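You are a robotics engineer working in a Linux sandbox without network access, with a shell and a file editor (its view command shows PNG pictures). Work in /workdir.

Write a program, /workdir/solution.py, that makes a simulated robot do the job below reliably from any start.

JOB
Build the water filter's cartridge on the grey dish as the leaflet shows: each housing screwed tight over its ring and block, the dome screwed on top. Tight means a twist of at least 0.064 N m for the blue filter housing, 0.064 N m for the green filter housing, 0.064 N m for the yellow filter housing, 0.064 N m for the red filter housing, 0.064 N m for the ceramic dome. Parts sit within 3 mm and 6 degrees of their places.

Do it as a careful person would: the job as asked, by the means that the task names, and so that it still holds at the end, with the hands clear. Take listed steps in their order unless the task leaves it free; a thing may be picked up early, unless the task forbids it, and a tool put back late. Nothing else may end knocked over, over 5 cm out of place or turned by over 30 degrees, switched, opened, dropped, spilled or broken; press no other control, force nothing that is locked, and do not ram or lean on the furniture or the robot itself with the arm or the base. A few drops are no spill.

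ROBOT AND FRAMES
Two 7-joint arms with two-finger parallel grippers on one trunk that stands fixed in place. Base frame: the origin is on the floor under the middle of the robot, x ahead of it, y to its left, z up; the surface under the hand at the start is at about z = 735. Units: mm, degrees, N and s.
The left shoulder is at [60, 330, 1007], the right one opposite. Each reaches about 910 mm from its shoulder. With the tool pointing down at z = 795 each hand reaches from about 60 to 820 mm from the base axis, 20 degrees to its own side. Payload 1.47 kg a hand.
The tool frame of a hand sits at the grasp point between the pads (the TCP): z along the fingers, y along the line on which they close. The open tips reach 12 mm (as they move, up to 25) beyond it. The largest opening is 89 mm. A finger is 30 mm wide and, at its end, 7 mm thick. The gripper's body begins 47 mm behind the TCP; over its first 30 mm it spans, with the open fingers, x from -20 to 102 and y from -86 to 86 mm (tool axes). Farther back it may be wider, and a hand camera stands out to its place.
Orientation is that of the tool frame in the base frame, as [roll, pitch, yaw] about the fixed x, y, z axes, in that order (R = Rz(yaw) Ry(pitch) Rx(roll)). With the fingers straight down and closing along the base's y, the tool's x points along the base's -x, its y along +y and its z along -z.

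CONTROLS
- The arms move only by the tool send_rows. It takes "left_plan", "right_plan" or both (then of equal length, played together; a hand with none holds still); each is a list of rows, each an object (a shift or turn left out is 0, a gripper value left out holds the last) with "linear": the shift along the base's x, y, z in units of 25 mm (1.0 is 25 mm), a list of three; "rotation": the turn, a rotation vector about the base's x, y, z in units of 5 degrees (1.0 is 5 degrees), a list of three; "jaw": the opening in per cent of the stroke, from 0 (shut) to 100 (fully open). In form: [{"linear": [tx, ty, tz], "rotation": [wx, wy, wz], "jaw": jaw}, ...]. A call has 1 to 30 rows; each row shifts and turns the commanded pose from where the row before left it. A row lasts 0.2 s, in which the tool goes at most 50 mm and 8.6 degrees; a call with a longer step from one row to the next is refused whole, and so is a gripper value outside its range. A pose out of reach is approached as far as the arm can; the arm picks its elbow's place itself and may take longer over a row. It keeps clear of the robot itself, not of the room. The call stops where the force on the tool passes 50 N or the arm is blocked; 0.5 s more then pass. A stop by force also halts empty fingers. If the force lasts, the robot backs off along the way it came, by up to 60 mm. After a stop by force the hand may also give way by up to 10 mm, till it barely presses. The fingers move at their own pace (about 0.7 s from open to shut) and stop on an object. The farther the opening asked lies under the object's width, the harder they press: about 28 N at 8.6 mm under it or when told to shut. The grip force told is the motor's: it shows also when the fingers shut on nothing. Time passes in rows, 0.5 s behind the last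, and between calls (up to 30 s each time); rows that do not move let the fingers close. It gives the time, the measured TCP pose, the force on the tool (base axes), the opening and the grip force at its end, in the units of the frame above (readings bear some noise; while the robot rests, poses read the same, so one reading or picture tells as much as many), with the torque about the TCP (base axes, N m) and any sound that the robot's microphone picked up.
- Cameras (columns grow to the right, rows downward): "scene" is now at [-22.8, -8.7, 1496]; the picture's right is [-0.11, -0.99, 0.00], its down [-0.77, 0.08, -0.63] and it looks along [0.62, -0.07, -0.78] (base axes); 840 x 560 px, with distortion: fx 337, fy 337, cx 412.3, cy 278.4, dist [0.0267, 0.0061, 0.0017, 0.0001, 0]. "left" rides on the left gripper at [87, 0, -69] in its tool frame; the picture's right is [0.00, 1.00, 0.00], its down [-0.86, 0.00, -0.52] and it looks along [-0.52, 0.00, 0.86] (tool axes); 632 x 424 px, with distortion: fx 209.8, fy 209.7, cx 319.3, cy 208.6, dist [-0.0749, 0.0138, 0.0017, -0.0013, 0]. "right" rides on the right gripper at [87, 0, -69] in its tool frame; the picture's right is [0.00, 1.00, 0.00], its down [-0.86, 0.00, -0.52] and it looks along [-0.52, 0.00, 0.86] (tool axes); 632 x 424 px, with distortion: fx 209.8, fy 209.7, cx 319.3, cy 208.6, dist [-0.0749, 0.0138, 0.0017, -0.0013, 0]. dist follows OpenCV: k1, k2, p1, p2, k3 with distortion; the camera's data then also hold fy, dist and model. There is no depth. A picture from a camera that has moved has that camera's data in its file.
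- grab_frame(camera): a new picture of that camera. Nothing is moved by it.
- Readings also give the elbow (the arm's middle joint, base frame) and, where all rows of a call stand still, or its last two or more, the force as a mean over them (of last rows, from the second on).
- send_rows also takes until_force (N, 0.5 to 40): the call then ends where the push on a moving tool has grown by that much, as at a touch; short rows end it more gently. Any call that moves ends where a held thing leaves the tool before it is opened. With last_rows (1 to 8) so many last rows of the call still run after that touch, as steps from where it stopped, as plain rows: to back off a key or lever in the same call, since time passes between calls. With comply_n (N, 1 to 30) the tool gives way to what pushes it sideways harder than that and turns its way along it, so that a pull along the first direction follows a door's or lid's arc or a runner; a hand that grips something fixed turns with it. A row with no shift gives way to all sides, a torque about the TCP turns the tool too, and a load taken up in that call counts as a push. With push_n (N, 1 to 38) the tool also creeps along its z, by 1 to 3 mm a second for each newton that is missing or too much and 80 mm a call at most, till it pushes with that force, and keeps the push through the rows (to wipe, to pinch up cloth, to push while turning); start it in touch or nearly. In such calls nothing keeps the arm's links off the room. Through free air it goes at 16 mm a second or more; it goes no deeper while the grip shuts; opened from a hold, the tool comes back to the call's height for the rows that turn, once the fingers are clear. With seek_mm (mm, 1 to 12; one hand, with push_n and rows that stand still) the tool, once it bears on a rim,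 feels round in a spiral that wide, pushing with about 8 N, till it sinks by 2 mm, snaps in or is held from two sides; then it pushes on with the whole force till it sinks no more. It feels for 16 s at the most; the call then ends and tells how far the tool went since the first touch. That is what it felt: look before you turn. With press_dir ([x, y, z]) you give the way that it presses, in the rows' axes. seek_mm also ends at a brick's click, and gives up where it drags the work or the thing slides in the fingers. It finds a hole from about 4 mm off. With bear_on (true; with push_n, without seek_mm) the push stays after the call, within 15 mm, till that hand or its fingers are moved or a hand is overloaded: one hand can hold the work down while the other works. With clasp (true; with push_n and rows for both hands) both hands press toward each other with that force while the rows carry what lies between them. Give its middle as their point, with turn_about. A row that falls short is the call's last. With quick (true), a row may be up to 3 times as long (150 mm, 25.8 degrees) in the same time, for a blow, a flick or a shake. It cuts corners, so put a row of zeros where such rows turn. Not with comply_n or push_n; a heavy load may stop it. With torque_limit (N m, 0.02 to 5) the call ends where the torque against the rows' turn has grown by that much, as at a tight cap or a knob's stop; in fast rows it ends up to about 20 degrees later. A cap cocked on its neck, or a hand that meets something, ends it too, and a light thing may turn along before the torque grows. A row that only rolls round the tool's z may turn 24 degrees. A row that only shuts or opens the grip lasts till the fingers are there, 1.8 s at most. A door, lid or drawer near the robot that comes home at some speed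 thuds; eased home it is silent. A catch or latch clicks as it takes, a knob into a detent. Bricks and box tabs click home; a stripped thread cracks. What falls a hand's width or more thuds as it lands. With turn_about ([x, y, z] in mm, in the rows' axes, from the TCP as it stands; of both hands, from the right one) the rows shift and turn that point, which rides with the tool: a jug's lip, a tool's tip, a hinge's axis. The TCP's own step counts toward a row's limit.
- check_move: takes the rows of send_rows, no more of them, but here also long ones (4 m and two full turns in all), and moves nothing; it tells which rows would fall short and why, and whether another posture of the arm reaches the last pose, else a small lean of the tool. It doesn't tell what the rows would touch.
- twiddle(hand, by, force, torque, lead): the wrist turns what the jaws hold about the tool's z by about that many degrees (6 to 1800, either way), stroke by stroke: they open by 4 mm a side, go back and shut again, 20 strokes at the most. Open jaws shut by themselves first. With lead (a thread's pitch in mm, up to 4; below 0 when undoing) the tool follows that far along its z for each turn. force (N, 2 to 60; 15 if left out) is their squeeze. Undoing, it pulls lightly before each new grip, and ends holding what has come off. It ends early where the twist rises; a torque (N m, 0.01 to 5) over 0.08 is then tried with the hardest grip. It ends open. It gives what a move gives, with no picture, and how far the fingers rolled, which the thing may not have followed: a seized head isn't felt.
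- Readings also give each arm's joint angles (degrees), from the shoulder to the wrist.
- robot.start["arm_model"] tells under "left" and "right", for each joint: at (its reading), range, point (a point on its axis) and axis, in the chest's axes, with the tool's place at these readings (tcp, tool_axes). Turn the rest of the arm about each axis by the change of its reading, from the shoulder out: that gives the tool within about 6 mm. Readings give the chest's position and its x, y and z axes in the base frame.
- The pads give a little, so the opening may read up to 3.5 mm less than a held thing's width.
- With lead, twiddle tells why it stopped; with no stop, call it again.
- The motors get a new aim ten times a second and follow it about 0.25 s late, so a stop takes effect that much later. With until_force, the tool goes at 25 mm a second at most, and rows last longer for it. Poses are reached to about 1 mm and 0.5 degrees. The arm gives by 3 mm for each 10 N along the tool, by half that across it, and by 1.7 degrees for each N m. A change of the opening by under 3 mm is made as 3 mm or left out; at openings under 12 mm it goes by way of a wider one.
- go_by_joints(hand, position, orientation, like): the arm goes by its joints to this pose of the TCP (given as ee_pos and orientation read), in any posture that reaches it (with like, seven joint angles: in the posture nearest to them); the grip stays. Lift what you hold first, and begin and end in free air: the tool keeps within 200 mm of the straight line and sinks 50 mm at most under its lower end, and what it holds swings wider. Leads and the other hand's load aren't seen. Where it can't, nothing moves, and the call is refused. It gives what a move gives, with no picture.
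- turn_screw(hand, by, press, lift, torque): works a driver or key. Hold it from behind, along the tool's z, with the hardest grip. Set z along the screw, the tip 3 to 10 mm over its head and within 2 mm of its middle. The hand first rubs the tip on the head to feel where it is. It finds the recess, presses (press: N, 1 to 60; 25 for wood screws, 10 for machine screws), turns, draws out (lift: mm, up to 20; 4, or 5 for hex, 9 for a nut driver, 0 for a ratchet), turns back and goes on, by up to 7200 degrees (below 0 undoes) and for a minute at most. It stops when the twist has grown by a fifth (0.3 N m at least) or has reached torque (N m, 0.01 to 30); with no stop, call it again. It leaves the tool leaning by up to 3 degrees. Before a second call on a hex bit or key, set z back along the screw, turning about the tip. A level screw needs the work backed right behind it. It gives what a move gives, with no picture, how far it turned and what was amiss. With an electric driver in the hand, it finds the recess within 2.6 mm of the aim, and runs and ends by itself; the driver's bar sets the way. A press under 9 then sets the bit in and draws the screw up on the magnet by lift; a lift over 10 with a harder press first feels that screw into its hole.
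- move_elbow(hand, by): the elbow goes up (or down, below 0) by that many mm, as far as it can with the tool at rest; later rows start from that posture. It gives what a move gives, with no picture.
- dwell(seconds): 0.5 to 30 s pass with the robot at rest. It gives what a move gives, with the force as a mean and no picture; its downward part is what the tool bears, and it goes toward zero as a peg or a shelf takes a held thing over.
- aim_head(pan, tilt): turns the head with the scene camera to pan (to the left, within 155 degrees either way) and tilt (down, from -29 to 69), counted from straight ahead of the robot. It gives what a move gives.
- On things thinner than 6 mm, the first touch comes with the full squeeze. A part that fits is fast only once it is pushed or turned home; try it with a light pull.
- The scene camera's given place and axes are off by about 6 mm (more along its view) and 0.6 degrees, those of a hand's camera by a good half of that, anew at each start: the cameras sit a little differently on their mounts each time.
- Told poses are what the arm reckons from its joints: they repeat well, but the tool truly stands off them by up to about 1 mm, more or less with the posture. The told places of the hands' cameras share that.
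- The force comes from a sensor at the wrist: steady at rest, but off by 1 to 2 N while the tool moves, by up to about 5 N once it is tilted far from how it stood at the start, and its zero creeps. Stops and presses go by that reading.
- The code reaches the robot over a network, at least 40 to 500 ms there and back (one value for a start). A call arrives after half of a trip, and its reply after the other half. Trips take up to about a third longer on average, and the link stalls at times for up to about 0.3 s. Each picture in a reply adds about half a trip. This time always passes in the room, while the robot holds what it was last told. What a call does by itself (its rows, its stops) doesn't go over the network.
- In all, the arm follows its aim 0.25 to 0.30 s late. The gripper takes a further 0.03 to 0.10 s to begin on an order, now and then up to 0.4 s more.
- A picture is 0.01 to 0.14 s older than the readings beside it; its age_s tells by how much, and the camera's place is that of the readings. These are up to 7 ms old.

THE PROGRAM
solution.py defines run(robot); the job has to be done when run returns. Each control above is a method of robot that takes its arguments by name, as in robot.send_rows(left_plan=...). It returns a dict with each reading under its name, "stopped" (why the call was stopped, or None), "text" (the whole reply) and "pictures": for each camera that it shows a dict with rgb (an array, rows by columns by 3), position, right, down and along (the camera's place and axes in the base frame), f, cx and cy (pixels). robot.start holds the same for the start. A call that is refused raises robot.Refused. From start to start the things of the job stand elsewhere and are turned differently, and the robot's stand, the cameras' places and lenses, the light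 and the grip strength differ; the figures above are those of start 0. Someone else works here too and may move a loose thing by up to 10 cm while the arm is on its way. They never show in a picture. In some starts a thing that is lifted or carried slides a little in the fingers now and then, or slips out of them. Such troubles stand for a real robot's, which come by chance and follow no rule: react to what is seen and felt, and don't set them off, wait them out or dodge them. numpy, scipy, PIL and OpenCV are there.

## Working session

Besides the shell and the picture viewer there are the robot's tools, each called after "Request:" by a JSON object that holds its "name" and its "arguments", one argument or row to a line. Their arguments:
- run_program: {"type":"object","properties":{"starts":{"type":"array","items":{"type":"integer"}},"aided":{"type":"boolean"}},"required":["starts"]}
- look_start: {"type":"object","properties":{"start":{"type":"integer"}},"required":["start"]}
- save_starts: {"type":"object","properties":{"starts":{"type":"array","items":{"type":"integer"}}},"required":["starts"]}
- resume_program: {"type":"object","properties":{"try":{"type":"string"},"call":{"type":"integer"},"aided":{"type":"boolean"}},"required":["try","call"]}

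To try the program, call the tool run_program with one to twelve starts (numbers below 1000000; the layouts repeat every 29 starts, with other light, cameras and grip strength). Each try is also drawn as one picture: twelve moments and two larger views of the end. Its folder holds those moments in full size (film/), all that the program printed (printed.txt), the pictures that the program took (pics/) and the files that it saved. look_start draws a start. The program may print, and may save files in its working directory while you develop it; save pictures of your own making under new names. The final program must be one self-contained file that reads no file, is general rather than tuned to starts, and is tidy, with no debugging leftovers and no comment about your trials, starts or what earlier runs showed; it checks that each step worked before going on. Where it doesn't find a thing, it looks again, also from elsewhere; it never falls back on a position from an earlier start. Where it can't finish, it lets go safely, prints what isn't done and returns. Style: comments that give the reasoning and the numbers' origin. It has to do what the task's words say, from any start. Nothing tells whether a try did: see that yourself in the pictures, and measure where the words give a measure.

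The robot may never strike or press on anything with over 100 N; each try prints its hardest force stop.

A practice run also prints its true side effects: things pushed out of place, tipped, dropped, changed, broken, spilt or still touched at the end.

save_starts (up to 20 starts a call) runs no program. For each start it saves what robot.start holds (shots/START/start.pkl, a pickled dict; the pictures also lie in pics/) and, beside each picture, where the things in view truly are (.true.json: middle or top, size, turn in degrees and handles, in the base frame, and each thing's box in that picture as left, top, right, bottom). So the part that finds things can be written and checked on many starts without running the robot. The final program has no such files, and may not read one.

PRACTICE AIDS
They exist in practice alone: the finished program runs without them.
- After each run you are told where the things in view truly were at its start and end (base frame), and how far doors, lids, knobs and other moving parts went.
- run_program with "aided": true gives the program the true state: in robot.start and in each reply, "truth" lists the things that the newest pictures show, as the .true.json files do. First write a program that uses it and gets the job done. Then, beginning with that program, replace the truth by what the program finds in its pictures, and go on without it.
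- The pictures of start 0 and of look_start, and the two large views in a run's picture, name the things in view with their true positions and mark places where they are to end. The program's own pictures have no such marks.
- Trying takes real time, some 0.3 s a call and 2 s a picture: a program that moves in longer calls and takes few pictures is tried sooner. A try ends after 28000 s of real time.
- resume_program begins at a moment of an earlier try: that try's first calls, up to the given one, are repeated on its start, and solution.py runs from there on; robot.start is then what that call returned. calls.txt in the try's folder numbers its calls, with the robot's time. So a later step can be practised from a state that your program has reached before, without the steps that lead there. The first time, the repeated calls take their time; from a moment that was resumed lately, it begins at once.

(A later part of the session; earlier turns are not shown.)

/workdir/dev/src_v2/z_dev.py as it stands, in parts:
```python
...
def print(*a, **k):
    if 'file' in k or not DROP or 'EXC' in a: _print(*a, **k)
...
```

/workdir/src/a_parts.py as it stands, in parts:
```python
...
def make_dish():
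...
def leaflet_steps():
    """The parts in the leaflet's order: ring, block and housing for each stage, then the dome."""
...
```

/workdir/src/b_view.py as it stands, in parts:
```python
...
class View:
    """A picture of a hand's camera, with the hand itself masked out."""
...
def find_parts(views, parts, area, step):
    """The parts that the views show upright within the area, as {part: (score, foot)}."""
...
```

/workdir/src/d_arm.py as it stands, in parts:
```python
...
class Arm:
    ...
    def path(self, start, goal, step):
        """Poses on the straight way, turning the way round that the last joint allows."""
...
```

Request:
{"name": "run_program", "arguments": {
  "starts": [293,302,304,306,307,308,309,310,311,312,313,314],
  "aided": false
}}

```text
start 293: the program ran to its end; ended at 1105 s after 639 calls; force stops 0; side effects: none; picture: runs/039_start293/film.png
truly, at the start (base frame, mm): filter dish middle [601.0, -34.0, 749.0], turned -94.0 degrees; blue sealing ring middle [729.0, -255.0, 751.0], turned -90.0 degrees; mineral stone block middle [621.0, -341.0, 747.0], turned 94.0 degrees; green sealing ring middle [729.0, -80.0, 751.0], turned -90.0 degrees; coral sand block middle [483.0, -267.0, 747.0], turned -35.0 degrees; yellow sealing ring middle [729.0, -340.0, 751.0], turned -90.0 degrees; carbon block middle [462.0, -150.0, 747.0], turned 63.0 degrees; red sealing ring middle [729.0, -165.0, 751.0], turned -90.0 degrees; resin block middle [405.0, -262.0, 747.0], turned 93.0 degrees; blue filter housing middle [425.0, -20.0, 754.0], turned -115.0 degrees; green filter housing middle [377.0, 267.0, 754.0], turned 151.0 degrees; yellow filter housing middle [542.0, 384.0, 754.0], turned 53.0 degrees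; red filter housing middle [524.0, 197.0, 754.0], turned 8.0 degrees; ceramic dome middle [603.0, -188.0, 756.0], turned -111.0 degrees; wooden drainer middle [729.0, -210.0, 742.0], turned -90.0 degrees
truly, at the end (base frame, mm): filter dish middle [601.0, -33.0, 749.0], turned -94.0 degrees; blue sealing ring middle [602.0, -34.0, 753.0], turned -74.0 degrees; mineral stone block middle [601.0, -33.0, 763.0], turned 123.0 degrees; green sealing ring middle [601.0, -33.0, 785.0], turned -103.0 degrees; coral sand block middle [601.0, -33.0, 795.0], turned -16.0 degrees; yellow sealing ring middle [601.0, -33.0, 816.0], turned -94.0 degrees; carbon block middle [601.0, -33.0, 826.0], turned 72.0 degrees; red sealing ring middle [601.0, -33.0, 847.0], turned -106.0 degrees; resin block middle [600.0, -33.0, 857.0], turned 119.0 degrees; blue filter housing middle [601.0, -33.0, 775.0], turned -127.0 degrees; green filter housing middle [601.0, -33.0, 806.0], turned 120.0 degrees; yellow filter housing middle [601.0, -33.0, 838.0], turned 9.0 degrees; red filter housing middle [601.0, -33.0, 869.0], turned -6.0 degrees; ceramic dome middle [601.0, -33.0, 897.0], turned -92.0 degrees
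The cartridge is built.

start 302: the program ran to its end; ended at 1029 s after 639 calls; force stops 0; side effects: none; picture: runs/039_start302/film.png
truly, at the start (base frame, mm): filter dish middle [584.0, 80.0, 749.0], turned -90.0 degrees; blue sealing ring middle [725.0, -180.0, 751.0], turned -90.0 degrees; mineral stone block middle [447.0, 198.0, 747.0], turned -155.0 degrees; green sealing ring middle [725.0, -5.0, 751.0], turned -90.0 degrees; coral sand block middle [582.0, -342.0, 747.0], turned 155.0 degrees; yellow sealing ring middle [725.0, -265.0, 751.0], turned -90.0 degrees; carbon block middle [556.0, -184.0, 747.0], turned 85.0 degrees; red sealing ring middle [725.0, -90.0, 751.0], turned -90.0 degrees; resin block middle [584.0, -74.0, 747.0], turned 162.0 degrees; blue filter housing middle [516.0, 334.0, 754.0], turned 154.0 degrees; green filter housing middle [539.0, 218.0, 754.0], turned -160.0 degrees; yellow filter housing middle [673.0, 379.0, 754.0], turned -77.0 degrees; red filter housing middle [665.0, 245.0, 754.0], turned 74.0 degrees; ceramic dome middle [435.0, 80.0, 756.0], turned -54.0 degrees; jug collar middle [414.0, -945.0, 744.0], turned -98.0 degrees
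truly, at the end (base frame, mm): filter dish middle [584.0, 80.0, 749.0], turned -90.0 degrees; blue sealing ring middle [584.0, 80.0, 753.0], turned -75.0 degrees; mineral stone block middle [585.0, 80.0, 763.0], turned -167.0 degrees; green sealing ring middle [584.0, 80.0, 785.0], turned -66.0 degrees; yellow sealing ring middle [584.0, 80.0, 816.0], turned -23.0 degrees; red sealing ring middle [584.0, 81.0, 847.0], turned -81.0 degrees; blue filter housing middle [584.0, 80.0, 775.0], turned 128.0 degrees; green filter housing middle [584.0, 80.0, 806.0], turned -175.0 degrees; yellow filter housing middle [584.0, 80.0, 838.0], turned -102.0 degrees; red filter housing middle [584.0, 80.0, 869.0], turned 58.0 degrees; ceramic dome middle [584.0, 80.0, 897.0], turned -50.0 degrees
The cartridge is built.

start 304: the program ran to its end; ended at 1289 s after 661 calls; force stops 0; side effects: none; picture: runs/039_start304/film.png
truly, at the start (base frame, mm): filter dish middle [552.0, 67.0, 749.0], turned -64.0 degrees; blue sealing ring middle [729.0, -155.0, 751.0], turned -90.0 degrees; mineral stone block middle [529.0, -265.0, 747.0], turned 53.0 degrees; green sealing ring middle [729.0, 20.0, 751.0], turned -90.0 degrees; coral sand block middle [580.0, -132.0, 747.0], turned 137.0 degrees; yellow sealing ring middle [729.0, -240.0, 751.0], turned -90.0 degrees; carbon block middle [599.0, -247.0, 747.0], turned -96.0 degrees; red sealing ring middle [729.0, -65.0, 751.0], turned -90.0 degrees; resin block middle [384.0, -87.0, 747.0], turned 96.0 degrees; blue filter housing middle [727.0, 229.0, 754.0], turned 151.0 degrees; green filter housing middle [572.0, 328.0, 754.0], turned -45.0 degrees; yellow filter housing middle [432.0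, 324.0, 754.0], turned -158.0 degrees; red filter housing middle [667.0, 508.0, 754.0], turned 102.0 degrees; ceramic dome middle [855.0, -195.0, 756.0], turned 99.0 degrees; wooden drainer middle [729.0, -110.0, 742.0], turned -90.0 degrees
truly, at the end (base frame, mm): filter dish middle [551.0, 66.0, 749.0], turned -65.0 degrees; blue sealing ring middle [552.0, 66.0, 753.0], turned -75.0 degrees; mineral stone block middle [551.0, 67.0, 763.0], turned 81.0 degrees; green sealing ring middle [552.0, 66.0, 785.0], turned -75.0 degrees; coral sand block middle [551.0, 66.0, 795.0], turned 156.0 degrees; yellow sealing ring middle [551.0, 66.0, 816.0], turned -86.0 degrees; carbon block middle [551.0, 67.0, 826.0], turned -67.0 degrees; red sealing ring middle [551.0, 66.0, 847.0], turned -92.0 degrees; resin block middle [551.0, 66.0, 857.0], turned 118.0 degrees; blue filter housing middle [551.0, 66.0, 775.0], turned 133.0 degrees; green filter housing middle [551.0, 66.0, 806.0], turned -74.0 degrees; yellow filter housing middle [551.0, 66.0, 838.0], turned 174.0 degrees; red filter housing middle [551.0, 66.0, 869.0], turned 54.0 degrees; ceramic dome middle [551.0, 66.0, 897.0], turned 157.0 degrees
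The cartridge is built.

start 306: the program ran to its end; ended at 1450 s after 722 calls; force stops 0; side effects: none; picture: runs/039_start306/film.png
truly, at the start (base frame, mm): filter dish middle [421.0, 12.0, 749.0], turned -166.0 degrees; blue sealing ring middle [723.0, -366.0, 751.0], turned -88.0 degrees; mineral stone block middle [582.0, -335.0, 747.0], turned -75.0 degrees; green sealing ring middle [716.0, -191.0, 751.0], turned -88.0 degrees; coral sand block middle [600.0, -476.0, 747.0], turned 84.0 degrees; yellow sealing ring middle [727.0, -451.0, 751.0], turned -88.0 degrees; carbon block middle [562.0, -219.0, 747.0], turned -3.0 degrees; red sealing ring middle [720.0, -276.0, 751.0], turned -88.0 degrees; resin block middle [733.0, -33.0, 747.0], turned 137.0 degrees; blue filter housing middle [785.0, 316.0, 754.0], turned 158.0 degrees; green filter housing middle [616.0, 244.0, 754.0], turned -51.0 degrees; yellow filter housing middle [726.0, 66.0, 754.0], turned -16.0 degrees; red filter housing middle [635.0, 63.0, 754.0], turned 112.0 degrees; ceramic dome middle [368.0, -245.0, 756.0], turned 63.0 degrees
truly, at the end (base frame, mm): filter dish middle [421.0, 13.0, 749.0], turned -167.0 degrees; blue sealing ring middle [421.0, 13.0, 753.0], turned -85.0 degrees; mineral stone block middle [421.0, 13.0, 763.0], turned -33.0 degrees; green sealing ring middle [421.0, 13.0, 785.0], turned -91.0 degrees; coral sand block middle [421.0, 13.0, 795.0], turned 146.0 degrees; yellow sealing ring middle [421.0, 13.0, 816.0], turned 16.0 degrees; carbon block middle [421.0, 14.0, 826.0], turned 30.0 degrees; red sealing ring middle [421.0, 13.0, 847.0], turned -89.0 degrees; resin block middle [421.0, 14.0, 857.0], turned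 110.0 degrees; blue filter housing middle [421.0, 13.0, 775.0], turned -174.0 degrees; green filter housing middle [421.0, 13.0, 806.0], turned -82.0 degrees; yellow filter housing middle [421.0, 13.0, 838.0], turned -48.0 degrees; red filter housing middle [421.0, 13.0, 869.0], turned 91.0 degrees; ceramic dome middle [421.0, 13.0, 897.0], turned 81.0 degrees
ceramic dome: it is not where it was seen
The cartridge is built.

start 307: the program ran to its end; ended at 1248 s after 664 calls; force stops 0; side effects: none; picture: runs/039_start307/film.png
truly, at the start (base frame, mm): filter dish middle [422.0, 61.0, 749.0], turned 71.0 degrees; blue sealing ring middle [699.0, -145.0, 751.0], turned -89.0 degrees; mineral stone block middle [599.0, -199.0, 747.0], turned 11.0 degrees; green sealing ring middle [697.0, 30.0, 751.0], turned -89.0 degrees; coral sand block middle [553.0, -314.0, 747.0], turned 19.0 degrees; yellow sealing ring middle [701.0, -230.0, 751.0], turned -89.0 degrees; carbon block middle [454.0, -238.0, 747.0], turned 151.0 degrees; red sealing ring middle [698.0, -55.0, 751.0], turned -89.0 degrees; resin block middle [533.0, -148.0, 747.0], turned -172.0 degrees; blue filter housing middle [601.0, 260.0, 754.0], turned 169.0 degrees; green filter housing middle [588.0, 119.0, 754.0], turned 103.0 degrees; yellow filter housing middle [478.0, 361.0, 754.0], turned 173.0 degrees; red filter housing middle [703.0, 236.0, 754.0], turned -145.0 degrees; ceramic dome middle [567.0, -80.0, 756.0], turned -117.0 degrees; wooden drainer middle [699.0, -100.0, 742.0], turned -89.0 degrees
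truly, at the end (base frame, mm): filter dish middle [421.0, 61.0, 749.0], turned 71.0 degrees; blue sealing ring middle [420.0, 62.0, 753.0], turned -80.0 degrees; mineral stone block middle [421.0, 61.0, 763.0], turned 48.0 degrees; green sealing ring middle [421.0, 61.0, 785.0], turned -89.0 degrees; coral sand block middle [420.0, 61.0, 795.0], turned 64.0 degrees; yellow sealing ring middle [421.0, 62.0, 816.0], turned -93.0 degrees; carbon block middle [421.0, 61.0, 826.0], turned 174.0 degrees; red sealing ring middle [420.0, 62.0, 847.0], turned -92.0 degrees; resin block middle [421.0, 61.0, 857.0], turned -145.0 degrees; blue filter housing middle [421.0, 61.0, 775.0], turned 142.0 degrees; green filter housing middle [421.0, 61.0, 806.0], turned 87.0 degrees; yellow filter housing middle [421.0, 61.0, 838.0], turned 135.0 degrees; red filter housing middle [421.0, 61.0, 869.0], turned -172.0 degrees; ceramic dome middle [421.0, 61.0, 897.0], turned -99.0 degrees
green sealing ring: it slipped in the fingers
The cartridge is built.

start 308: the program ran to its end; ended at 1066 s after 659 calls; force stops 0; side effects: none; picture: runs/039_start308/film.png
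truly, at the start (base frame, mm): filter dish middle [548.0, -131.0, 749.0], turned -72.0 degrees; blue sealing ring middle [718.0, -405.0, 751.0], turned -89.0 degrees; mineral stone block middle [489.0, -278.0, 747.0], turned 169.0 degrees; green sealing ring middle [716.0, -230.0, 751.0], turned -89.0 degrees; coral sand block middle [604.0, -321.0, 747.0], turned -29.0 degrees; yellow sealing ring middle [719.0, -490.0, 751.0], turned -89.0 degrees; carbon block middle [709.0, -125.0, 747.0], turned 34.0 degrees; red sealing ring middle [717.0, -315.0, 751.0], turned -89.0 degrees; resin block middle [478.0, -356.0, 747.0], turned 53.0 degrees; blue filter housing middle [363.0, -4.0, 754.0], turned 167.0 degrees; green filter housing middle [522.0, 80.0, 754.0], turned 121.0 degrees; yellow filter housing middle [708.0, -42.0, 754.0], turned 7.0 degrees; red filter housing middle [605.0, 151.0, 754.0], turned 147.0 degrees; ceramic dome middle [612.0, -464.0, 756.0], turned -83.0 degrees; wooden drainer middle [717.0, -360.0, 742.0], turned -89.0 degrees
truly, at the end (base frame, mm): filter dish middle [547.0, -130.0, 749.0], turned -73.0 degrees; blue sealing ring middle [547.0, -130.0, 753.0], turned -116.0 degrees; mineral stone block middle [547.0, -130.0, 763.0], turned -173.0 degrees; green sealing ring middle [548.0, -130.0, 785.0], turned -108.0 degrees; coral sand block middle [546.0, -130.0, 795.0], turned -8.0 degrees; yellow sealing ring middle [547.0, -130.0, 816.0], turned -31.0 degrees; carbon block middle [547.0, -131.0, 826.0], turned 36.0 degrees; red sealing ring middle [547.0, -130.0, 847.0], turned -106.0 degrees; blue filter housing middle [547.0, -130.0, 775.0], turned 172.0 degrees; green filter housing middle [547.0, -130.0, 806.0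], turned 107.0 degrees; yellow filter housing middle [547.0, -130.0, 838.0], turned -11.0 degrees; red filter housing middle [547.0, -130.0, 869.0], turned 124.0 degrees; ceramic dome middle [547.0, -130.0, 897.0], turned -51.0 degrees
yellow sealing ring: the right arm was stopped: the held thing left the tool
The cartridge is built.

start 309: the program ran to its end; ended at 1330 s after 686 calls; force stops 0; side effects: none; picture: runs/039_start309/film.png
truly, at the start (base frame, mm): filter dish middle [503.0, -50.0, 749.0], turned -170.0 degrees; blue sealing ring middle [779.0, -255.0, 751.0], turned -90.0 degrees; mineral stone block middle [696.0, -123.0, 747.0], turned -51.0 degrees; green sealing ring middle [779.0, -80.0, 751.0], turned -90.0 degrees; coral sand block middle [721.0, 29.0, 747.0], turned -103.0 degrees; yellow sealing ring middle [779.0, -340.0, 751.0], turned -90.0 degrees; carbon block middle [629.0, -224.0, 747.0], turned -164.0 degrees; red sealing ring middle [779.0, -165.0, 751.0], turned -90.0 degrees; resin block middle [627.0, -167.0, 747.0], turned 29.0 degrees; blue filter housing middle [575.0, 135.0, 754.0], turned -7.0 degrees; green filter housing middle [505.0, 370.0, 754.0], turned 178.0 degrees; yellow filter housing middle [746.0, 180.0, 754.0], turned -171.0 degrees; red filter housing middle [697.0, 105.0, 754.0], turned -6.0 degrees; ceramic dome middle [697.0, -376.0, 756.0], turned 151.0 degrees; wooden drainer middle [779.0, -210.0, 742.0], turned -90.0 degrees
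truly, at the end (base frame, mm): filter dish middle [501.0, -50.0, 749.0], turned -170.0 degrees; blue sealing ring middle [501.0, -49.0, 753.0], turned -98.0 degrees; mineral stone block middle [500.0, -49.0, 763.0], turned -40.0 degrees; green sealing ring middle [501.0, -50.0, 785.0], turned -110.0 degrees; coral sand block middle [501.0, -50.0, 795.0], turned -123.0 degrees; yellow sealing ring middle [501.0, -50.0, 816.0], turned -115.0 degrees; carbon block middle [502.0, -49.0, 826.0], turned -142.0 degrees; red sealing ring middle [501.0, -50.0, 847.0], turned -105.0 degrees; resin block middle [502.0, -50.0, 857.0], turned 45.0 degrees; blue filter housing middle [501.0, -50.0, 775.0], turned -28.0 degrees; green filter housing middle [501.0, -50.0, 806.0], turned 127.0 degrees; yellow filter housing middle [501.0, -50.0, 838.0], turned 158.0 degrees; red filter housing middle [501.0, -50.0, 869.0], turned -27.0 degrees; ceramic dome middle [501.0, -50.0, 897.0], turned 62.0 degrees
ceramic dome: the right arm was stopped: the held thing left the tool
The cartridge is built.

start 310: the program ran to its end; ended at 1303 s after 621 calls; force stops 0; side effects: none; picture: runs/039_start310/film.png
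truly, at the start (base frame, mm): filter dish middle [584.0, 80.0, 749.0], turned -90.0 degrees; blue sealing ring middle [732.0, -167.0, 751.0], turned -92.0 degrees; mineral stone block middle [446.0, 94.0, 747.0], turned -90.0 degrees; green sealing ring middle [737.0, 7.0, 751.0], turned -92.0 degrees; coral sand block middle [643.0, -162.0, 747.0], turned 6.0 degrees; yellow sealing ring middle [730.0, -252.0, 751.0], turned -92.0 degrees; carbon block middle [453.0, -64.0, 747.0], turned 99.0 degrees; red sealing ring middle [735.0, -77.0, 751.0], turned -92.0 degrees; resin block middle [552.0, -108.0, 747.0], turned -126.0 degrees; blue filter housing middle [728.0, 135.0, 754.0], turned -61.0 degrees; green filter housing middle [425.0, 177.0, 754.0], turned 32.0 degrees; yellow filter housing middle [523.0, 265.0, 754.0], turned 29.0 degrees; red filter housing middle [632.0, 225.0, 754.0], turned -170.0 degrees; ceramic dome middle [697.0, 273.0, 756.0], turned -84.0 degrees; jug collar middle [414.0, -945.0, 744.0], turned -98.0 degrees
truly, at the end (base frame, mm): filter dish middle [584.0, 79.0, 749.0], turned -91.0 degrees; blue sealing ring middle [584.0, 80.0, 753.0], turned -76.0 degrees; mineral stone block middle [584.0, 80.0, 763.0], turned -85.0 degrees; green sealing ring middle [583.0, 79.0, 785.0], turned -77.0 degrees; coral sand block middle [584.0, 79.0, 795.0], turned 23.0 degrees; yellow sealing ring middle [584.0, 79.0, 816.0], turned -73.0 degrees; carbon block middle [584.0, 79.0, 826.0], turned 114.0 degrees; red sealing ring middle [584.0, 79.0, 847.0], turned -83.0 degrees; resin block middle [583.0, 80.0, 857.0], turned -108.0 degrees; blue filter housing middle [584.0, 79.0, 775.0], turned -68.0 degrees; green filter housing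 middle [584.0, 79.0, 806.0], turned 20.0 degrees; yellow filter housing middle [584.0, 79.0, 838.0], turned 13.0 degrees; red filter housing middle [584.0, 79.0, 869.0], turned 174.0 degrees; ceramic dome middle [584.0, 79.0, 897.0], turned -109.0 degrees
The cartridge is built.

start 311: the program ran to its end; ended at 1263 s after 694 calls; force stops 0; side effects: none; picture: runs/039_start311/film.png
truly, at the start (base frame, mm): filter dish middle [595.0, 55.0, 749.0], turned -96.0 degrees; blue sealing ring middle [729.0, -155.0, 751.0], turned -90.0 degrees; mineral stone block middle [427.0, -75.0, 747.0], turned 56.0 degrees; green sealing ring middle [729.0, 20.0, 751.0], turned -90.0 degrees; coral sand block middle [476.0, 7.0, 747.0], turned 77.0 degrees; yellow sealing ring middle [729.0, -240.0, 751.0], turned -90.0 degrees; carbon block middle [865.0, -249.0, 747.0], turned -2.0 degrees; red sealing ring middle [729.0, -65.0, 751.0], turned -90.0 degrees; resin block middle [684.0, -323.0, 747.0], turned 55.0 degrees; blue filter housing middle [644.0, 382.0, 754.0], turned -166.0 degrees; green filter housing middle [557.0, 226.0, 754.0], turned -105.0 degrees; yellow filter housing middle [658.0, 242.0, 754.0], turned 142.0 degrees; red filter housing middle [422.0, 344.0, 754.0], turned 35.0 degrees; ceramic dome middle [411.0, 94.0, 756.0], turned -119.0 degrees; wooden drainer middle [729.0, -110.0, 742.0], turned -90.0 degrees
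truly, at the end (base frame, mm): filter dish middle [594.0, 56.0, 749.0], turned -96.0 degrees; blue sealing ring middle [594.0, 56.0, 753.0], turned -81.0 degrees; mineral stone block middle [594.0, 56.0, 763.0], turned 78.0 degrees; green sealing ring middle [594.0, 56.0, 785.0], turned -84.0 degrees; coral sand block middle [594.0, 56.0, 795.0], turned 77.0 degrees; yellow sealing ring middle [594.0, 56.0, 816.0], turned -75.0 degrees; carbon block middle [594.0, 56.0, 826.0], turned 54.0 degrees; red sealing ring middle [594.0, 56.0, 847.0], turned -78.0 degrees; resin block middle [594.0, 56.0, 857.0], turned 92.0 degrees; blue filter housing middle [594.0, 56.0, 775.0], turned 156.0 degrees; green filter housing middle [594.0, 56.0, 806.0], turned -123.0 degrees; yellow filter housing middle [594.0, 56.0, 838.0], turned 124.0 degrees; red filter housing middle [594.0, 56.0, 869.0], turned 8.0 degrees; ceramic dome middle [594.0, 56.0, 897.0], turned -133.0 degrees
The cartridge is built.

start 312: the program ran to its end; ended at 1053 s after 651 calls; force stops 0; side effects: none; picture: runs/039_start312/film.png
truly, at the start (base frame, mm): filter dish middle [601.0, 31.0, 749.0], turned -89.0 degrees; blue sealing ring middle [729.0, -247.0, 751.0], turned -90.0 degrees; mineral stone block middle [393.0, -92.0, 747.0], turned 17.0 degrees; green sealing ring middle [730.0, -72.0, 751.0], turned -90.0 degrees; coral sand block middle [426.0, -243.0, 747.0], turned -130.0 degrees; yellow sealing ring middle [729.0, -332.0, 751.0], turned -90.0 degrees; carbon block middle [578.0, -281.0, 747.0], turned -150.0 degrees; red sealing ring middle [730.0, -157.0, 751.0], turned -90.0 degrees; resin block middle [470.0, -80.0, 747.0], turned -152.0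 degrees; blue filter housing middle [542.0, 173.0, 754.0], turned -48.0 degrees; green filter housing middle [711.0, 283.0, 754.0], turned 113.0 degrees; yellow filter housing middle [478.0, 298.0, 754.0], turned -172.0 degrees; red filter housing middle [627.0, 333.0, 754.0], turned 3.0 degrees; ceramic dome middle [533.0, -131.0, 756.0], turned 11.0 degrees; wooden drainer middle [730.0, -202.0, 742.0], turned -90.0 degrees; leaflet middle [886.0, 4.0, 868.0], turned -92.0 degrees
truly, at the end (base frame, mm): filter dish middle [600.0, 31.0, 749.0], turned -89.0 degrees; blue sealing ring middle [600.0, 30.0, 753.0], turned -67.0 degrees; mineral stone block middle [600.0, 31.0, 763.0], turned 38.0 degrees; green sealing ring middle [600.0, 30.0, 785.0], turned -78.0 degrees; coral sand block middle [599.0, 31.0, 795.0], turned -99.0 degrees; yellow sealing ring middle [600.0, 30.0, 816.0], turned -74.0 degrees; carbon block middle [600.0, 30.0, 826.0], turned -133.0 degrees; red sealing ring middle [600.0, 31.0, 847.0], turned -92.0 degrees; resin block middle [601.0, 31.0, 857.0], turned -149.0 degrees; blue filter housing middle [600.0, 31.0, 775.0], turned -57.0 degrees; green filter housing middle [600.0, 31.0, 806.0], turned 83.0 degrees; yellow filter housing middle [600.0, 31.0, 838.0], turned 159.0 degrees; red filter housing middle [600.0, 31.0, 869.0], turned -26.0 degrees; ceramic dome middle [600.0, 31.0, 897.0], turned 24.0 degrees
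The cartridge is built.

start 313: the program ran to its end; ended at 1135 s after 682 calls; force stops 0; side effects: none; picture: runs/039_start313/film.png
truly, at the start (base frame, mm): filter dish middle [494.0, -64.0, 749.0], turned -144.0 degrees; blue sealing ring middle [696.0, -417.0, 751.0], turned -88.0 degrees; mineral stone block middle [523.0, -225.0, 747.0], turned 100.0 degrees; green sealing ring middle [690.0, -242.0, 751.0], turned -88.0 degrees; coral sand block middle [827.0, -471.0, 747.0], turned -11.0 degrees; yellow sealing ring middle [699.0, -502.0, 751.0], turned -88.0 degrees; carbon block middle [642.0, -96.0, 747.0], turned 161.0 degrees; red sealing ring middle [693.0, -327.0, 751.0], turned -88.0 degrees; resin block middle [726.0, -600.0, 747.0], turned -148.0 degrees; blue filter housing middle [402.0, 87.0, 754.0], turned 92.0 degrees; green filter housing middle [547.0, 278.0, 754.0], turned 24.0 degrees; yellow filter housing middle [488.0, 92.0, 754.0], turned -121.0 degrees; red filter housing middle [744.0, 140.0, 754.0], turned -114.0 degrees; ceramic dome middle [448.0, -424.0, 756.0], turned 40.0 degrees; wooden drainer middle [694.0, -372.0, 742.0], turned -88.0 degrees; leaflet middle [888.0, -170.0, 868.0], turned -90.0 degrees
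truly, at the end (base frame, mm): filter dish middle [493.0, -64.0, 749.0], turned -144.0 degrees; blue sealing ring middle [492.0, -65.0, 753.0], turned -7.0 degrees; mineral stone block middle [494.0, -64.0, 763.0], turned 127.0 degrees; green sealing ring middle [493.0, -63.0, 785.0], turned -112.0 degrees; coral sand block middle [494.0, -64.0, 795.0], turned 88.0 degrees; yellow sealing ring middle [493.0, -64.0, 816.0], turned 8.0 degrees; carbon block middle [493.0, -64.0, 826.0], turned 172.0 degrees; red sealing ring middle [493.0, -64.0, 847.0], turned -8.0 degrees; resin block middle [493.0, -64.0, 857.0], turned -96.0 degrees; blue filter housing middle [493.0, -64.0, 775.0], turned 73.0 degrees; green filter housing middle [493.0, -64.0, 806.0], turned -8.0 degrees; yellow filter housing middle [493.0, -64.0, 838.0], turned -134.0 degrees; red filter housing middle [493.0, -64.0, 869.0], turned -147.0 degrees; ceramic dome middle [493.0, -64.0, 897.0], turned 82.0 degrees
mineral stone block: the right arm was stopped: the held thing left the tool
coral sand block: the fingers shut to 32.8 mm
The cartridge is built.

start 314: the program ran to its end; ended at 1217 s after 642 calls; force stops 0; side effects: none; picture: runs/039_start314/film.png
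truly, at the start (base frame, mm): filter dish middle [516.0, -26.0, 749.0], turned 101.0 degrees; blue sealing ring middle [708.0, -344.0, 751.0], turned -88.0 degrees; mineral stone block middle [587.0, -388.0, 747.0], turned -116.0 degrees; green sealing ring middle [702.0, -169.0, 751.0], turned -88.0 degrees; coral sand block middle [612.0, -314.0, 747.0], turned 8.0 degrees; yellow sealing ring middle [712.0, -429.0, 751.0], turned -88.0 degrees; carbon block middle [373.0, -216.0, 747.0], turned 138.0 degrees; red sealing ring middle [705.0, -254.0, 751.0], turned -88.0 degrees; resin block middle [504.0, -413.0, 747.0], turned -115.0 degrees; blue filter housing middle [656.0, 199.0, 754.0], turned -43.0 degrees; green filter housing middle [558.0, 133.0, 754.0], turned 148.0 degrees; yellow filter housing middle [660.0, -21.0, 754.0], turned -158.0 degrees; red filter housing middle [746.0, 233.0, 754.0], turned -160.0 degrees; ceramic dome middle [545.0, -187.0, 756.0], turned 73.0 degrees; wooden drainer middle [707.0, -299.0, 742.0], turned -88.0 degrees; leaflet middle [892.0, -80.0, 868.0], turned -91.0 degrees
truly, at the end (base frame, mm): filter dish middle [514.0, -25.0, 749.0], turned 100.0 degrees; blue sealing ring middle [514.0, -25.0, 753.0], turned -81.0 degrees; mineral stone block middle [513.0, -25.0, 763.0], turned -73.0 degrees; green sealing ring middle [513.0, -25.0, 785.0], turned -96.0 degrees; coral sand block middle [513.0, -25.0, 795.0], turned 42.0 degrees; yellow sealing ring middle [513.0, -24.0, 816.0], turned 0.0 degrees; carbon block middle [513.0, -24.0, 826.0], turned 159.0 degrees; red sealing ring middle [514.0, -25.0, 847.0], turned -102.0 degrees; resin block middle [513.0, -25.0, 857.0], turned -69.0 degrees; blue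 filter housing middle [514.0, -25.0, 775.0], turned -73.0 degrees; green filter housing middle [514.0, -25.0, 806.0], turned 129.0 degrees; yellow filter housing middle [514.0, -25.0, 838.0], turned -155.0 degrees; red filter housing middle [514.0, -25.0, 869.0], turned 171.0 degrees; ceramic dome middle [514.0, -25.0, 897.0], turned 87.0 degrees
The cartridge is built.
```

View /workdir/runs/039_start313/film.png

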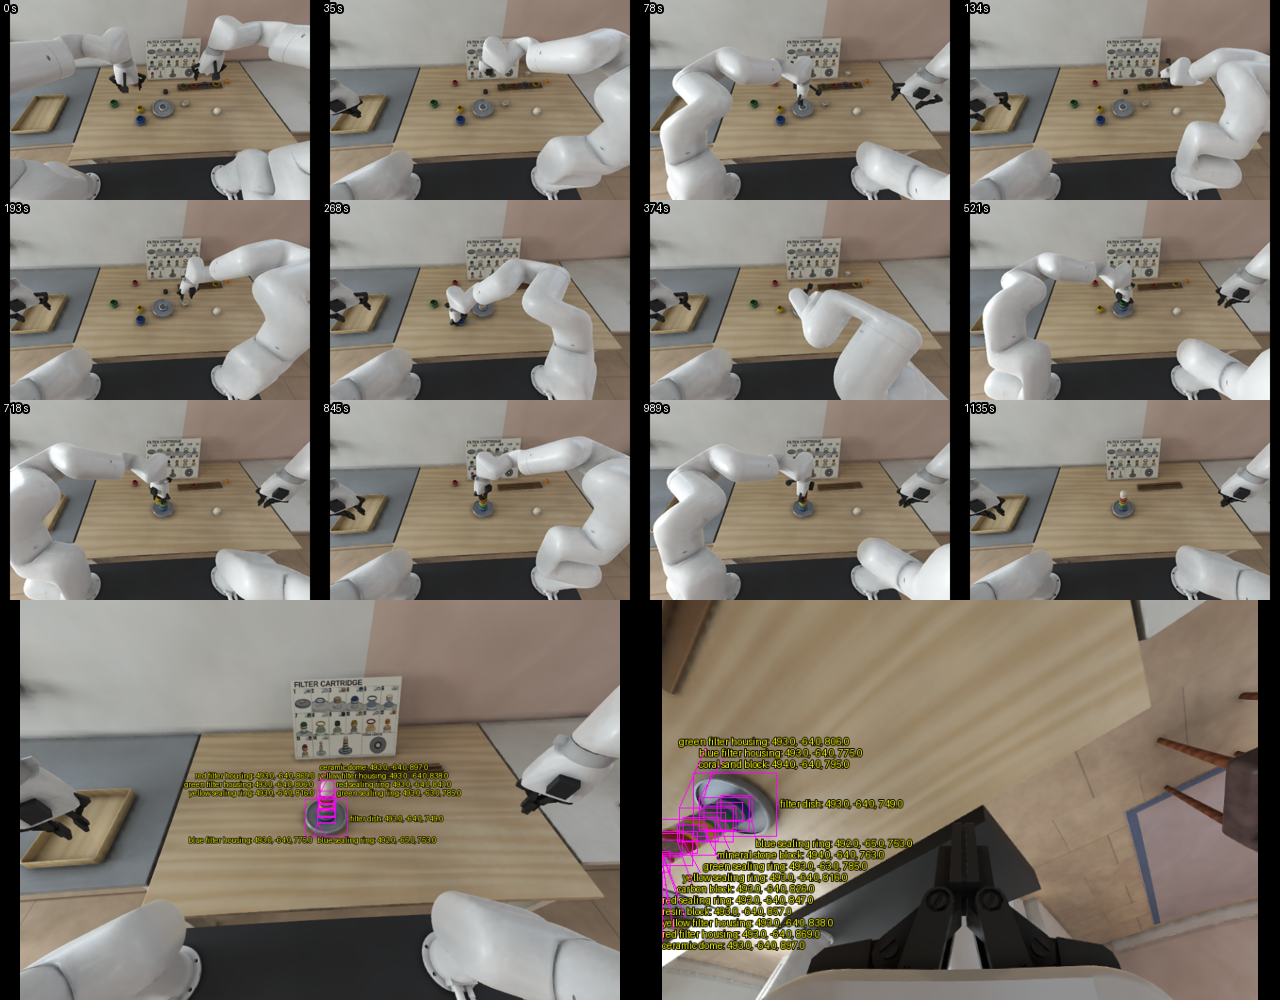

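```bash
cd /workdir && ls runs/039_start313 runs/039_start313/film && ls runs/039_start313/pics | wc -l && cat runs/039_start313/printed.txt && head -5 runs/039_start313/calls.txt && for s in 293 302 304 306 307 308 309 310 311 312 313 314; do echo == $s; grep -i "thud\|crack\|left the tool\|sound\|click" runs/039_start$s/calls.txt | cut -c1-260 | head -5; done
```

```text
runs/039_start313:
calls.txt
film
film.png
pics
printed.txt
solution.py

runs/039_start313/film:
00_0s.png
01_35s.png
02_78s.png
03_134s.png
04_193s.png
05_268s.png
06_374s.png
07_521s.png
08_718s.png
09_845s.png
10_989s.png
11_1135s.png
124
mineral stone block: the right arm was stopped: the held thing left the tool
coral sand block: the fingers shut to 32.8 mm
The cartridge is built.
1 4.0 s go_by_joints
2 5.0 s send_rows
3 8.8 s go_by_joints
4 10.3 s send_rows
5 13.9 s send_rows
== 293
== 302
== 304
== 306
== 307
== 308
== 309
== 310
== 311
== 312
== 313
== 314
```

```bash
cd /workdir && ls runs/039_start302/pics | grep -v json | tr '\n' ' '; echo; ls runs/039_start313/pics | grep -v json | tr '\n' ' '; echo; ls runs/039_start306/pics | grep -v json | tail -10 | tr '\n' ' '; cat dev/mont.py
```

```text
000_left.png 000_right.png 000_scene.png 009_left.png 012_left.png 019_right.png 022_right.png 027_right.png 031_right.png 038_right.png 042_right.png 052_left.png 059_left.png 066_left.png 070_left.png 080_right.png 087_right.png 102_right.png 127_right.png 134_right.png 147_right.png 160_left.png 167_left.png 179_left.png 228_left.png 234_left.png 246_left.png 274_right.png 280_right.png 290_right.png 300_left.png 308_left.png 319_left.png 365_right.png 372_right.png 383_right.png 410_right.png 416_right.png 428_right.png 437_left.png 445_left.png 456_left.png 501_right.png 507_right.png 516_right.png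 543_right.png 550_right.png 559_right.png 569_left.png 576_left.png 585_left.png 630_left.png 637_left.png 646_left.png 
000_left.png 000_right.png 000_scene.png 009_left.png 013_left.png 020_right.png 024_right.png 029_right.png 032_right.png 040_right.png 043_right.png 050_left.png 057_left.png 064_left.png 068_left.png 078_right.png 085_right.png 101_right.png 126_right.png 137_right.png 140_right.png 144_right.png 147_right.png 156_right.png 168_right.png 177_right.png 184_right.png 195_right.png 242_right.png 248_right.png 260_right.png 289_right.png 301_right.png 304_right.png 308_right.png 311_right.png 320_right.png 330_right.png 340_left.png 346_left.png 358_left.png 404_right.png 412_right.png 422_right.png 448_right.png 454_right.png 466_right.png 476_left.png 484_left.png 495_left.png 541_right.png 547_right.png 558_right.png 584_right.png 590_right.png 603_right.png 612_left.png 618_left.png 630_left.png 678_right.png 685_right.png 696_right.png 
668_right.png 674_right.png 683_left.png 689_left.png 697_right.png 700_right.png 706_right.png 712_right.png 728_left.png 739_left.png import pickle,sys,numpy as np,glob,os
from PIL import Image,ImageDraw
d=sorted(glob.glob('/workdir/runs/*'))[-1] if sys.argv[1]=='.' else glob.glob(f'/workdir/runs/{sys.argv[1]}*')[0]
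N=sys.argv[2:]; C=4; w,h=440,400
W=Image.new('RGB',(w*min(C,len(N)),h*((len(N)+C-1)//C)))
for i,n in enumerate(N):
    if os.path.exists(f'{d}/{n}.pkl'): a=pickle.load(open(f'{d}/{n}.pkl','rb'))[0]['rgb']
    else: a=np.array(Image.open(glob.glob(f'{d}/pics/{n}*.png')[0]).convert('RGB'))
    m=Image.fromarray(a[::-1,::-1]).crop((203,130,423,330)).resize((w,h),Image.BICUBIC); ImageDraw.Draw(m).text((4,h-14),n,fill=(255,255,255))
    W.paste(m,((i%C)*w,(i//C)*h))
W.save('/workdir/pics/m1.png')
```

```bash
cd /workdir && python3 - <<'E'
from PIL import Image,ImageDraw
import glob,numpy as np
L=[('302','290'),('302','428'),('302','559'),('302','646'),('313','289'),('313','301'),('306','697'),('306','700')]
w,h=440,330
W=Image.new('RGB',(w*4,h*2))
for i,(s,n) in enumerate(L):
    a=np.array(Image.open(glob.glob(f'runs/039_start{s}/pics/{n}*.png')[0]).convert('RGB'))
    m=Image.fromarray(a[::-1,::-1]).crop((143,90,483,345)).resize((w,h),Image.BICUBIC); ImageDraw.Draw(m).text((4,h-14),s+':'+n,fill=(255,255,255))
    W.paste(m,((i%4)*w,(i//4)*h))
W.save('pics/chk039.png')
E
```

```text
(no output)
```

View /workdir/pics/chk039.png

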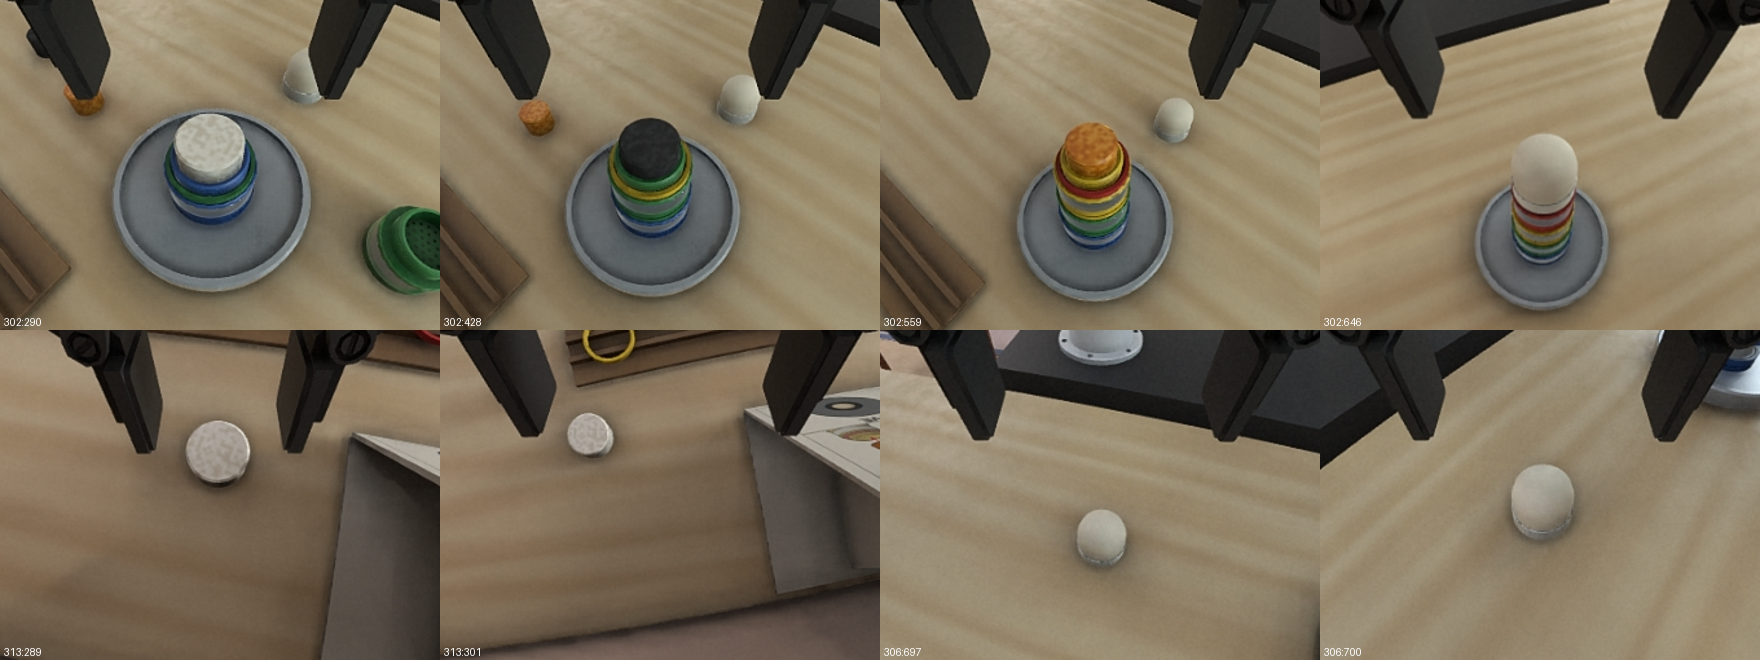

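View /workdir/runs/039_start306/pics/689_left.png

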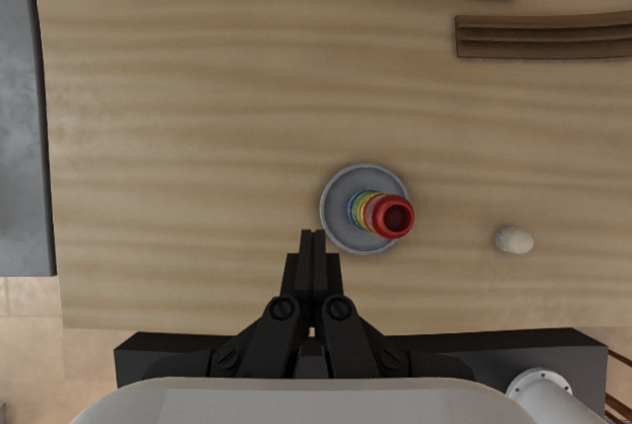

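```bash
cd /workdir && cp solution.py dev/solution_final1.py && cat dev/mkexp.py dev/x7.py dev/x6.py dev/rec.sh dev/tr.sh
```

```text
import glob,sys
s=''.join(open(f).read() for f in sorted(glob.glob('/workdir/src/[a-z]_*.py')))+open(sys.argv[1]).read()
compile(s,'solution.py','exec'); open('/workdir/solution.py','w').write(s)
DROP = 1e-9
TUMBLED = set()
_set_on = Job.set_on
def set_on(self, part):
    if part.kind != 'ring' and part.name not in TUMBLED and RNG.random() < .75:
        TUMBLED.add(part.name); arm = self.arm; h = heading_of(arm.aim_tool); lean = RNG.uniform(45, 62)
        arm.rise(RNG.uniform(10, 40)); tool = tool_axes(arm.bearing(arm.aim), lean)
        self.travel(arm.within_reach(arm.aim, tool), tool)
        arm.jaw(arm.width + 10); arm.jaw(grip_width(part) - SQUEEZE)
        raise Trouble('DROP')
    _set_on(self, part)
Job.set_on = set_on
def run(robot):
    print(robot.start['text'][:1500])
    print({k:v for k,v in robot.start.items() if k.startswith('right') or k=='stopped'})
    r=robot.check_move(right_plan=[{'rotation':[0,0,-1.5]}]*10)
    print(r['text'][:800])
    r=robot.send_rows(right_plan=[{'rotation':[0,0,-1.5]}]*10)
    print(r['text'][:1500])
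#!/bin/bash
for r in /workdir/runs/$1*; do echo == $(basename $r); grep -E "TROUBLE|fallen| put |REFUSED|^[A-Z]" $r/log.txt | grep -v DROP | sed -E 's/true \[([0-9]+), (-?[0-9]+), ([0-9]+)\]/@\1,\2,\3/; s/ [0-9]+s//; s/ tilt / t/; s/\[[-0-9. ]+\] \[/[/; s/TROUBLE/!!/; s/fallen //' | cut -c1-140; done
#!/bin/bash
awk -v a=$2 -v b=$3 '$1+0>=a && $1+0<=b' /workdir/runs/$1/trace.txt | grep -v grab | sed -E 's/ j3 [-0-9.]+//; s/\((left|right) hand\)//; s/; the commanded[^|]*//; s/\.0([],])/\1/g; s/, / /g; s/the force on the tool changed by as much as was asked/touch/; s/ send//' | cut -c1-${4:-230}
```

```bash
cd /workdir && ls runs/039_start306/pics | grep -v json | head -20 | tr '\n' ' '; cat runs/039_start306/pics/009_left.json 2>/dev/null | head -50 | tr -d '\n ' ; echo; python3 - <<'E'
from PIL import Image,ImageDraw
import glob,numpy as np
F=[f for f in sorted(glob.glob('runs/039_start306/pics/*.png')) if '/000_' not in f][:4]
W=Image.new('RGB',(632*2,424*2))
for i,f in enumerate(F): W.paste(Image.open(f),((i%2)*632,(i//2)*424))
W.save('pics/chk306.png')
E
```

```text
000_left.png 000_right.png 000_scene.png 009_left.png 013_left.png 020_right.png 024_right.png 029_right.png 033_right.png 041_right.png 045_right.png 052_left.png 056_left.png 060_left.png 063_left.png 073_right.png 081_right.png 093_right.png 124_right.png 131_right.png {"position":[634.2,349.8,1085.3],"right":[0.0034,-1.0,0.0014],"down":[-0.9983,-0.0033,0.0575],"along":[-0.0575,-0.0016,-0.9983],"f":209.8,"cx":319.3,"cy":208.6,"fy":209.7,"dist":[-0.0749,0.0138,0.0017,-0.0013,0],"model":"radial","age_s":0.05}
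```

View /workdir/pics/chk306.png

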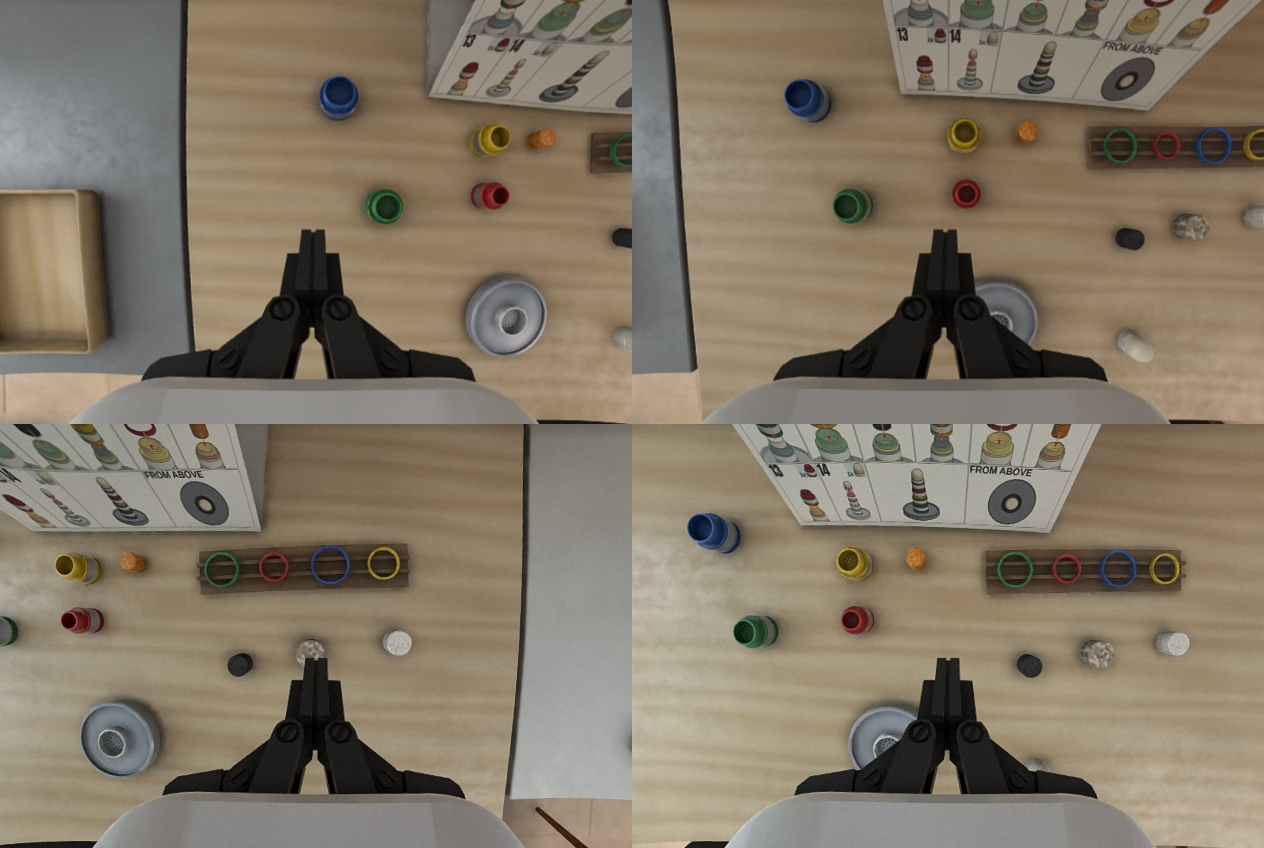

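```bash
cd /workdir && cat > dev/replay.py <<'E'
import sys,glob,json,numpy as np
sys.path.insert(0,'/workdir')
from PIL import Image
import importlib.util
src=''.join(l for f in sorted(glob.glob('/workdir/src/[a-y]_*.py')) for l in open(f) if '#DEV' not in l)
import types
S=types.ModuleType('S'); sys.modules['S']=S; exec(src,S.__dict__)
CAM=np.array([[0,1,0],[-.857,0,-.515],[-.515,0,.857]])
def load(f,width):
    j=json.load(open(f[:-4]+'.json')); shot={k:(np.array(v,float) if isinstance(v,list) else v) for k,v in j.items()}
    shot['rgb']=np.array(Image.open(f).convert('RGB'))
    A=np.array([shot[k] for k in('right','down','along')]); tool=A.T@CAM
    tcp=shot['position']-tool@[87,0,-69]
    return S.View(shot,np.zeros(6),tcp,tool,width)
def pics(run): return [f for f in sorted(glob.glob(f'{run}/pics/*.png')) if '/000_' not in f]
if __name__=='__main__':
  for run in sorted(glob.glob(f'/workdir/runs/{sys.argv[1]}*')):
    V=[load(f,0) for f in pics(run)[:4]]
    P=[S.make_dish()]+S.leaflet_steps()
    F=S.find_parts(V,P,S.WORK_AREA,3)
    print(run[-3:],' '.join(f"{p.name.split()[0][:4]}{p.kind[0]}:{F[p][0]:.2f}@{F[p][1][0]:.0f},{F[p][1][1]:.0f}" if p in F else p.name+':NONE' for p in P if p not in F or F[p][0]<.5))
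E
python3 dev/replay.py 039; ls runs/039_start306/pics | grep -v json | tail -24 | tr '\n' ' '; for n in $(ls runs/039_start306/pics | grep json | tail -24|head -8); do echo $n $(tr -d '\n ' < runs/039_start306/pics/$n | cut -c1-40); done
```

```text
293 mineb:0.48@623,-342 blueh:0.46@428,-24 greeh:0.25@386,261 yellh:0.47@539,384 resib:0.27@401,-258 cerad:0.50@602,-189
302 mineb:0.37@443,192 cerad:0.35@437,81
304 mineb:0.42@533,-264 yellh:0.46@440,315 resib:0.28@398,-90
306 mineb:0.39@584,-330 cerad:0.13@821,153
307 mineb:0.44@599,-198 yellh:0.45@482,357
308 mineb:0.41@485,-279 blueh:0.24@371,-3
309 mineb:0.50@695,-123 greeh:0.46@509,369
310 mineb:0.38@452,90 greeh:0.45@428,168 cerad:0.50@704,270
311 mineb:0.29@425,-72 redh:0.40@425,342 cerad:0.27@413,93
312 mineb:0.23@401,-96 corab:0.46@422,-249 cerad:0.47@533,-135
313 mineb:0.48@521,-219 blueh:0.34@398,99 cerad:0.32@443,-420
314 mineb:0.39@587,-387 carbb:0.37@383,-204
538_right.png 549_right.png 565_left.png 571_left.png 583_left.png 628_left.png 636_left.png 639_left.png 642_left.png 645_left.png 650_left.png 653_left.png 661_right.png 664_right.png 668_right.png 674_right.png 683_left.png 689_left.png 697_right.png 700_right.png 706_right.png 712_right.png 728_left.png 739_left.png 538_right.json {"position":[430.6,12.1,1022.5],"right":
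549_right.json {"position":[484.9,73.6,996.5],"right":[
565_left.json {"position":[716.7,32.5,885.7],"right":[
571_left.json {"position":[457.1,-19.8,990.2],"right":
583_left.json {"position":[486.1,-45.0,1013.8],"right"
628_left.json {"position":[816.2,145.6,929.5],"right":
636_left.json {"position":[854.9,140.3,1026.7],"right"
639_left.json {"position":[838.5,116.7,1067.7],"right"
```

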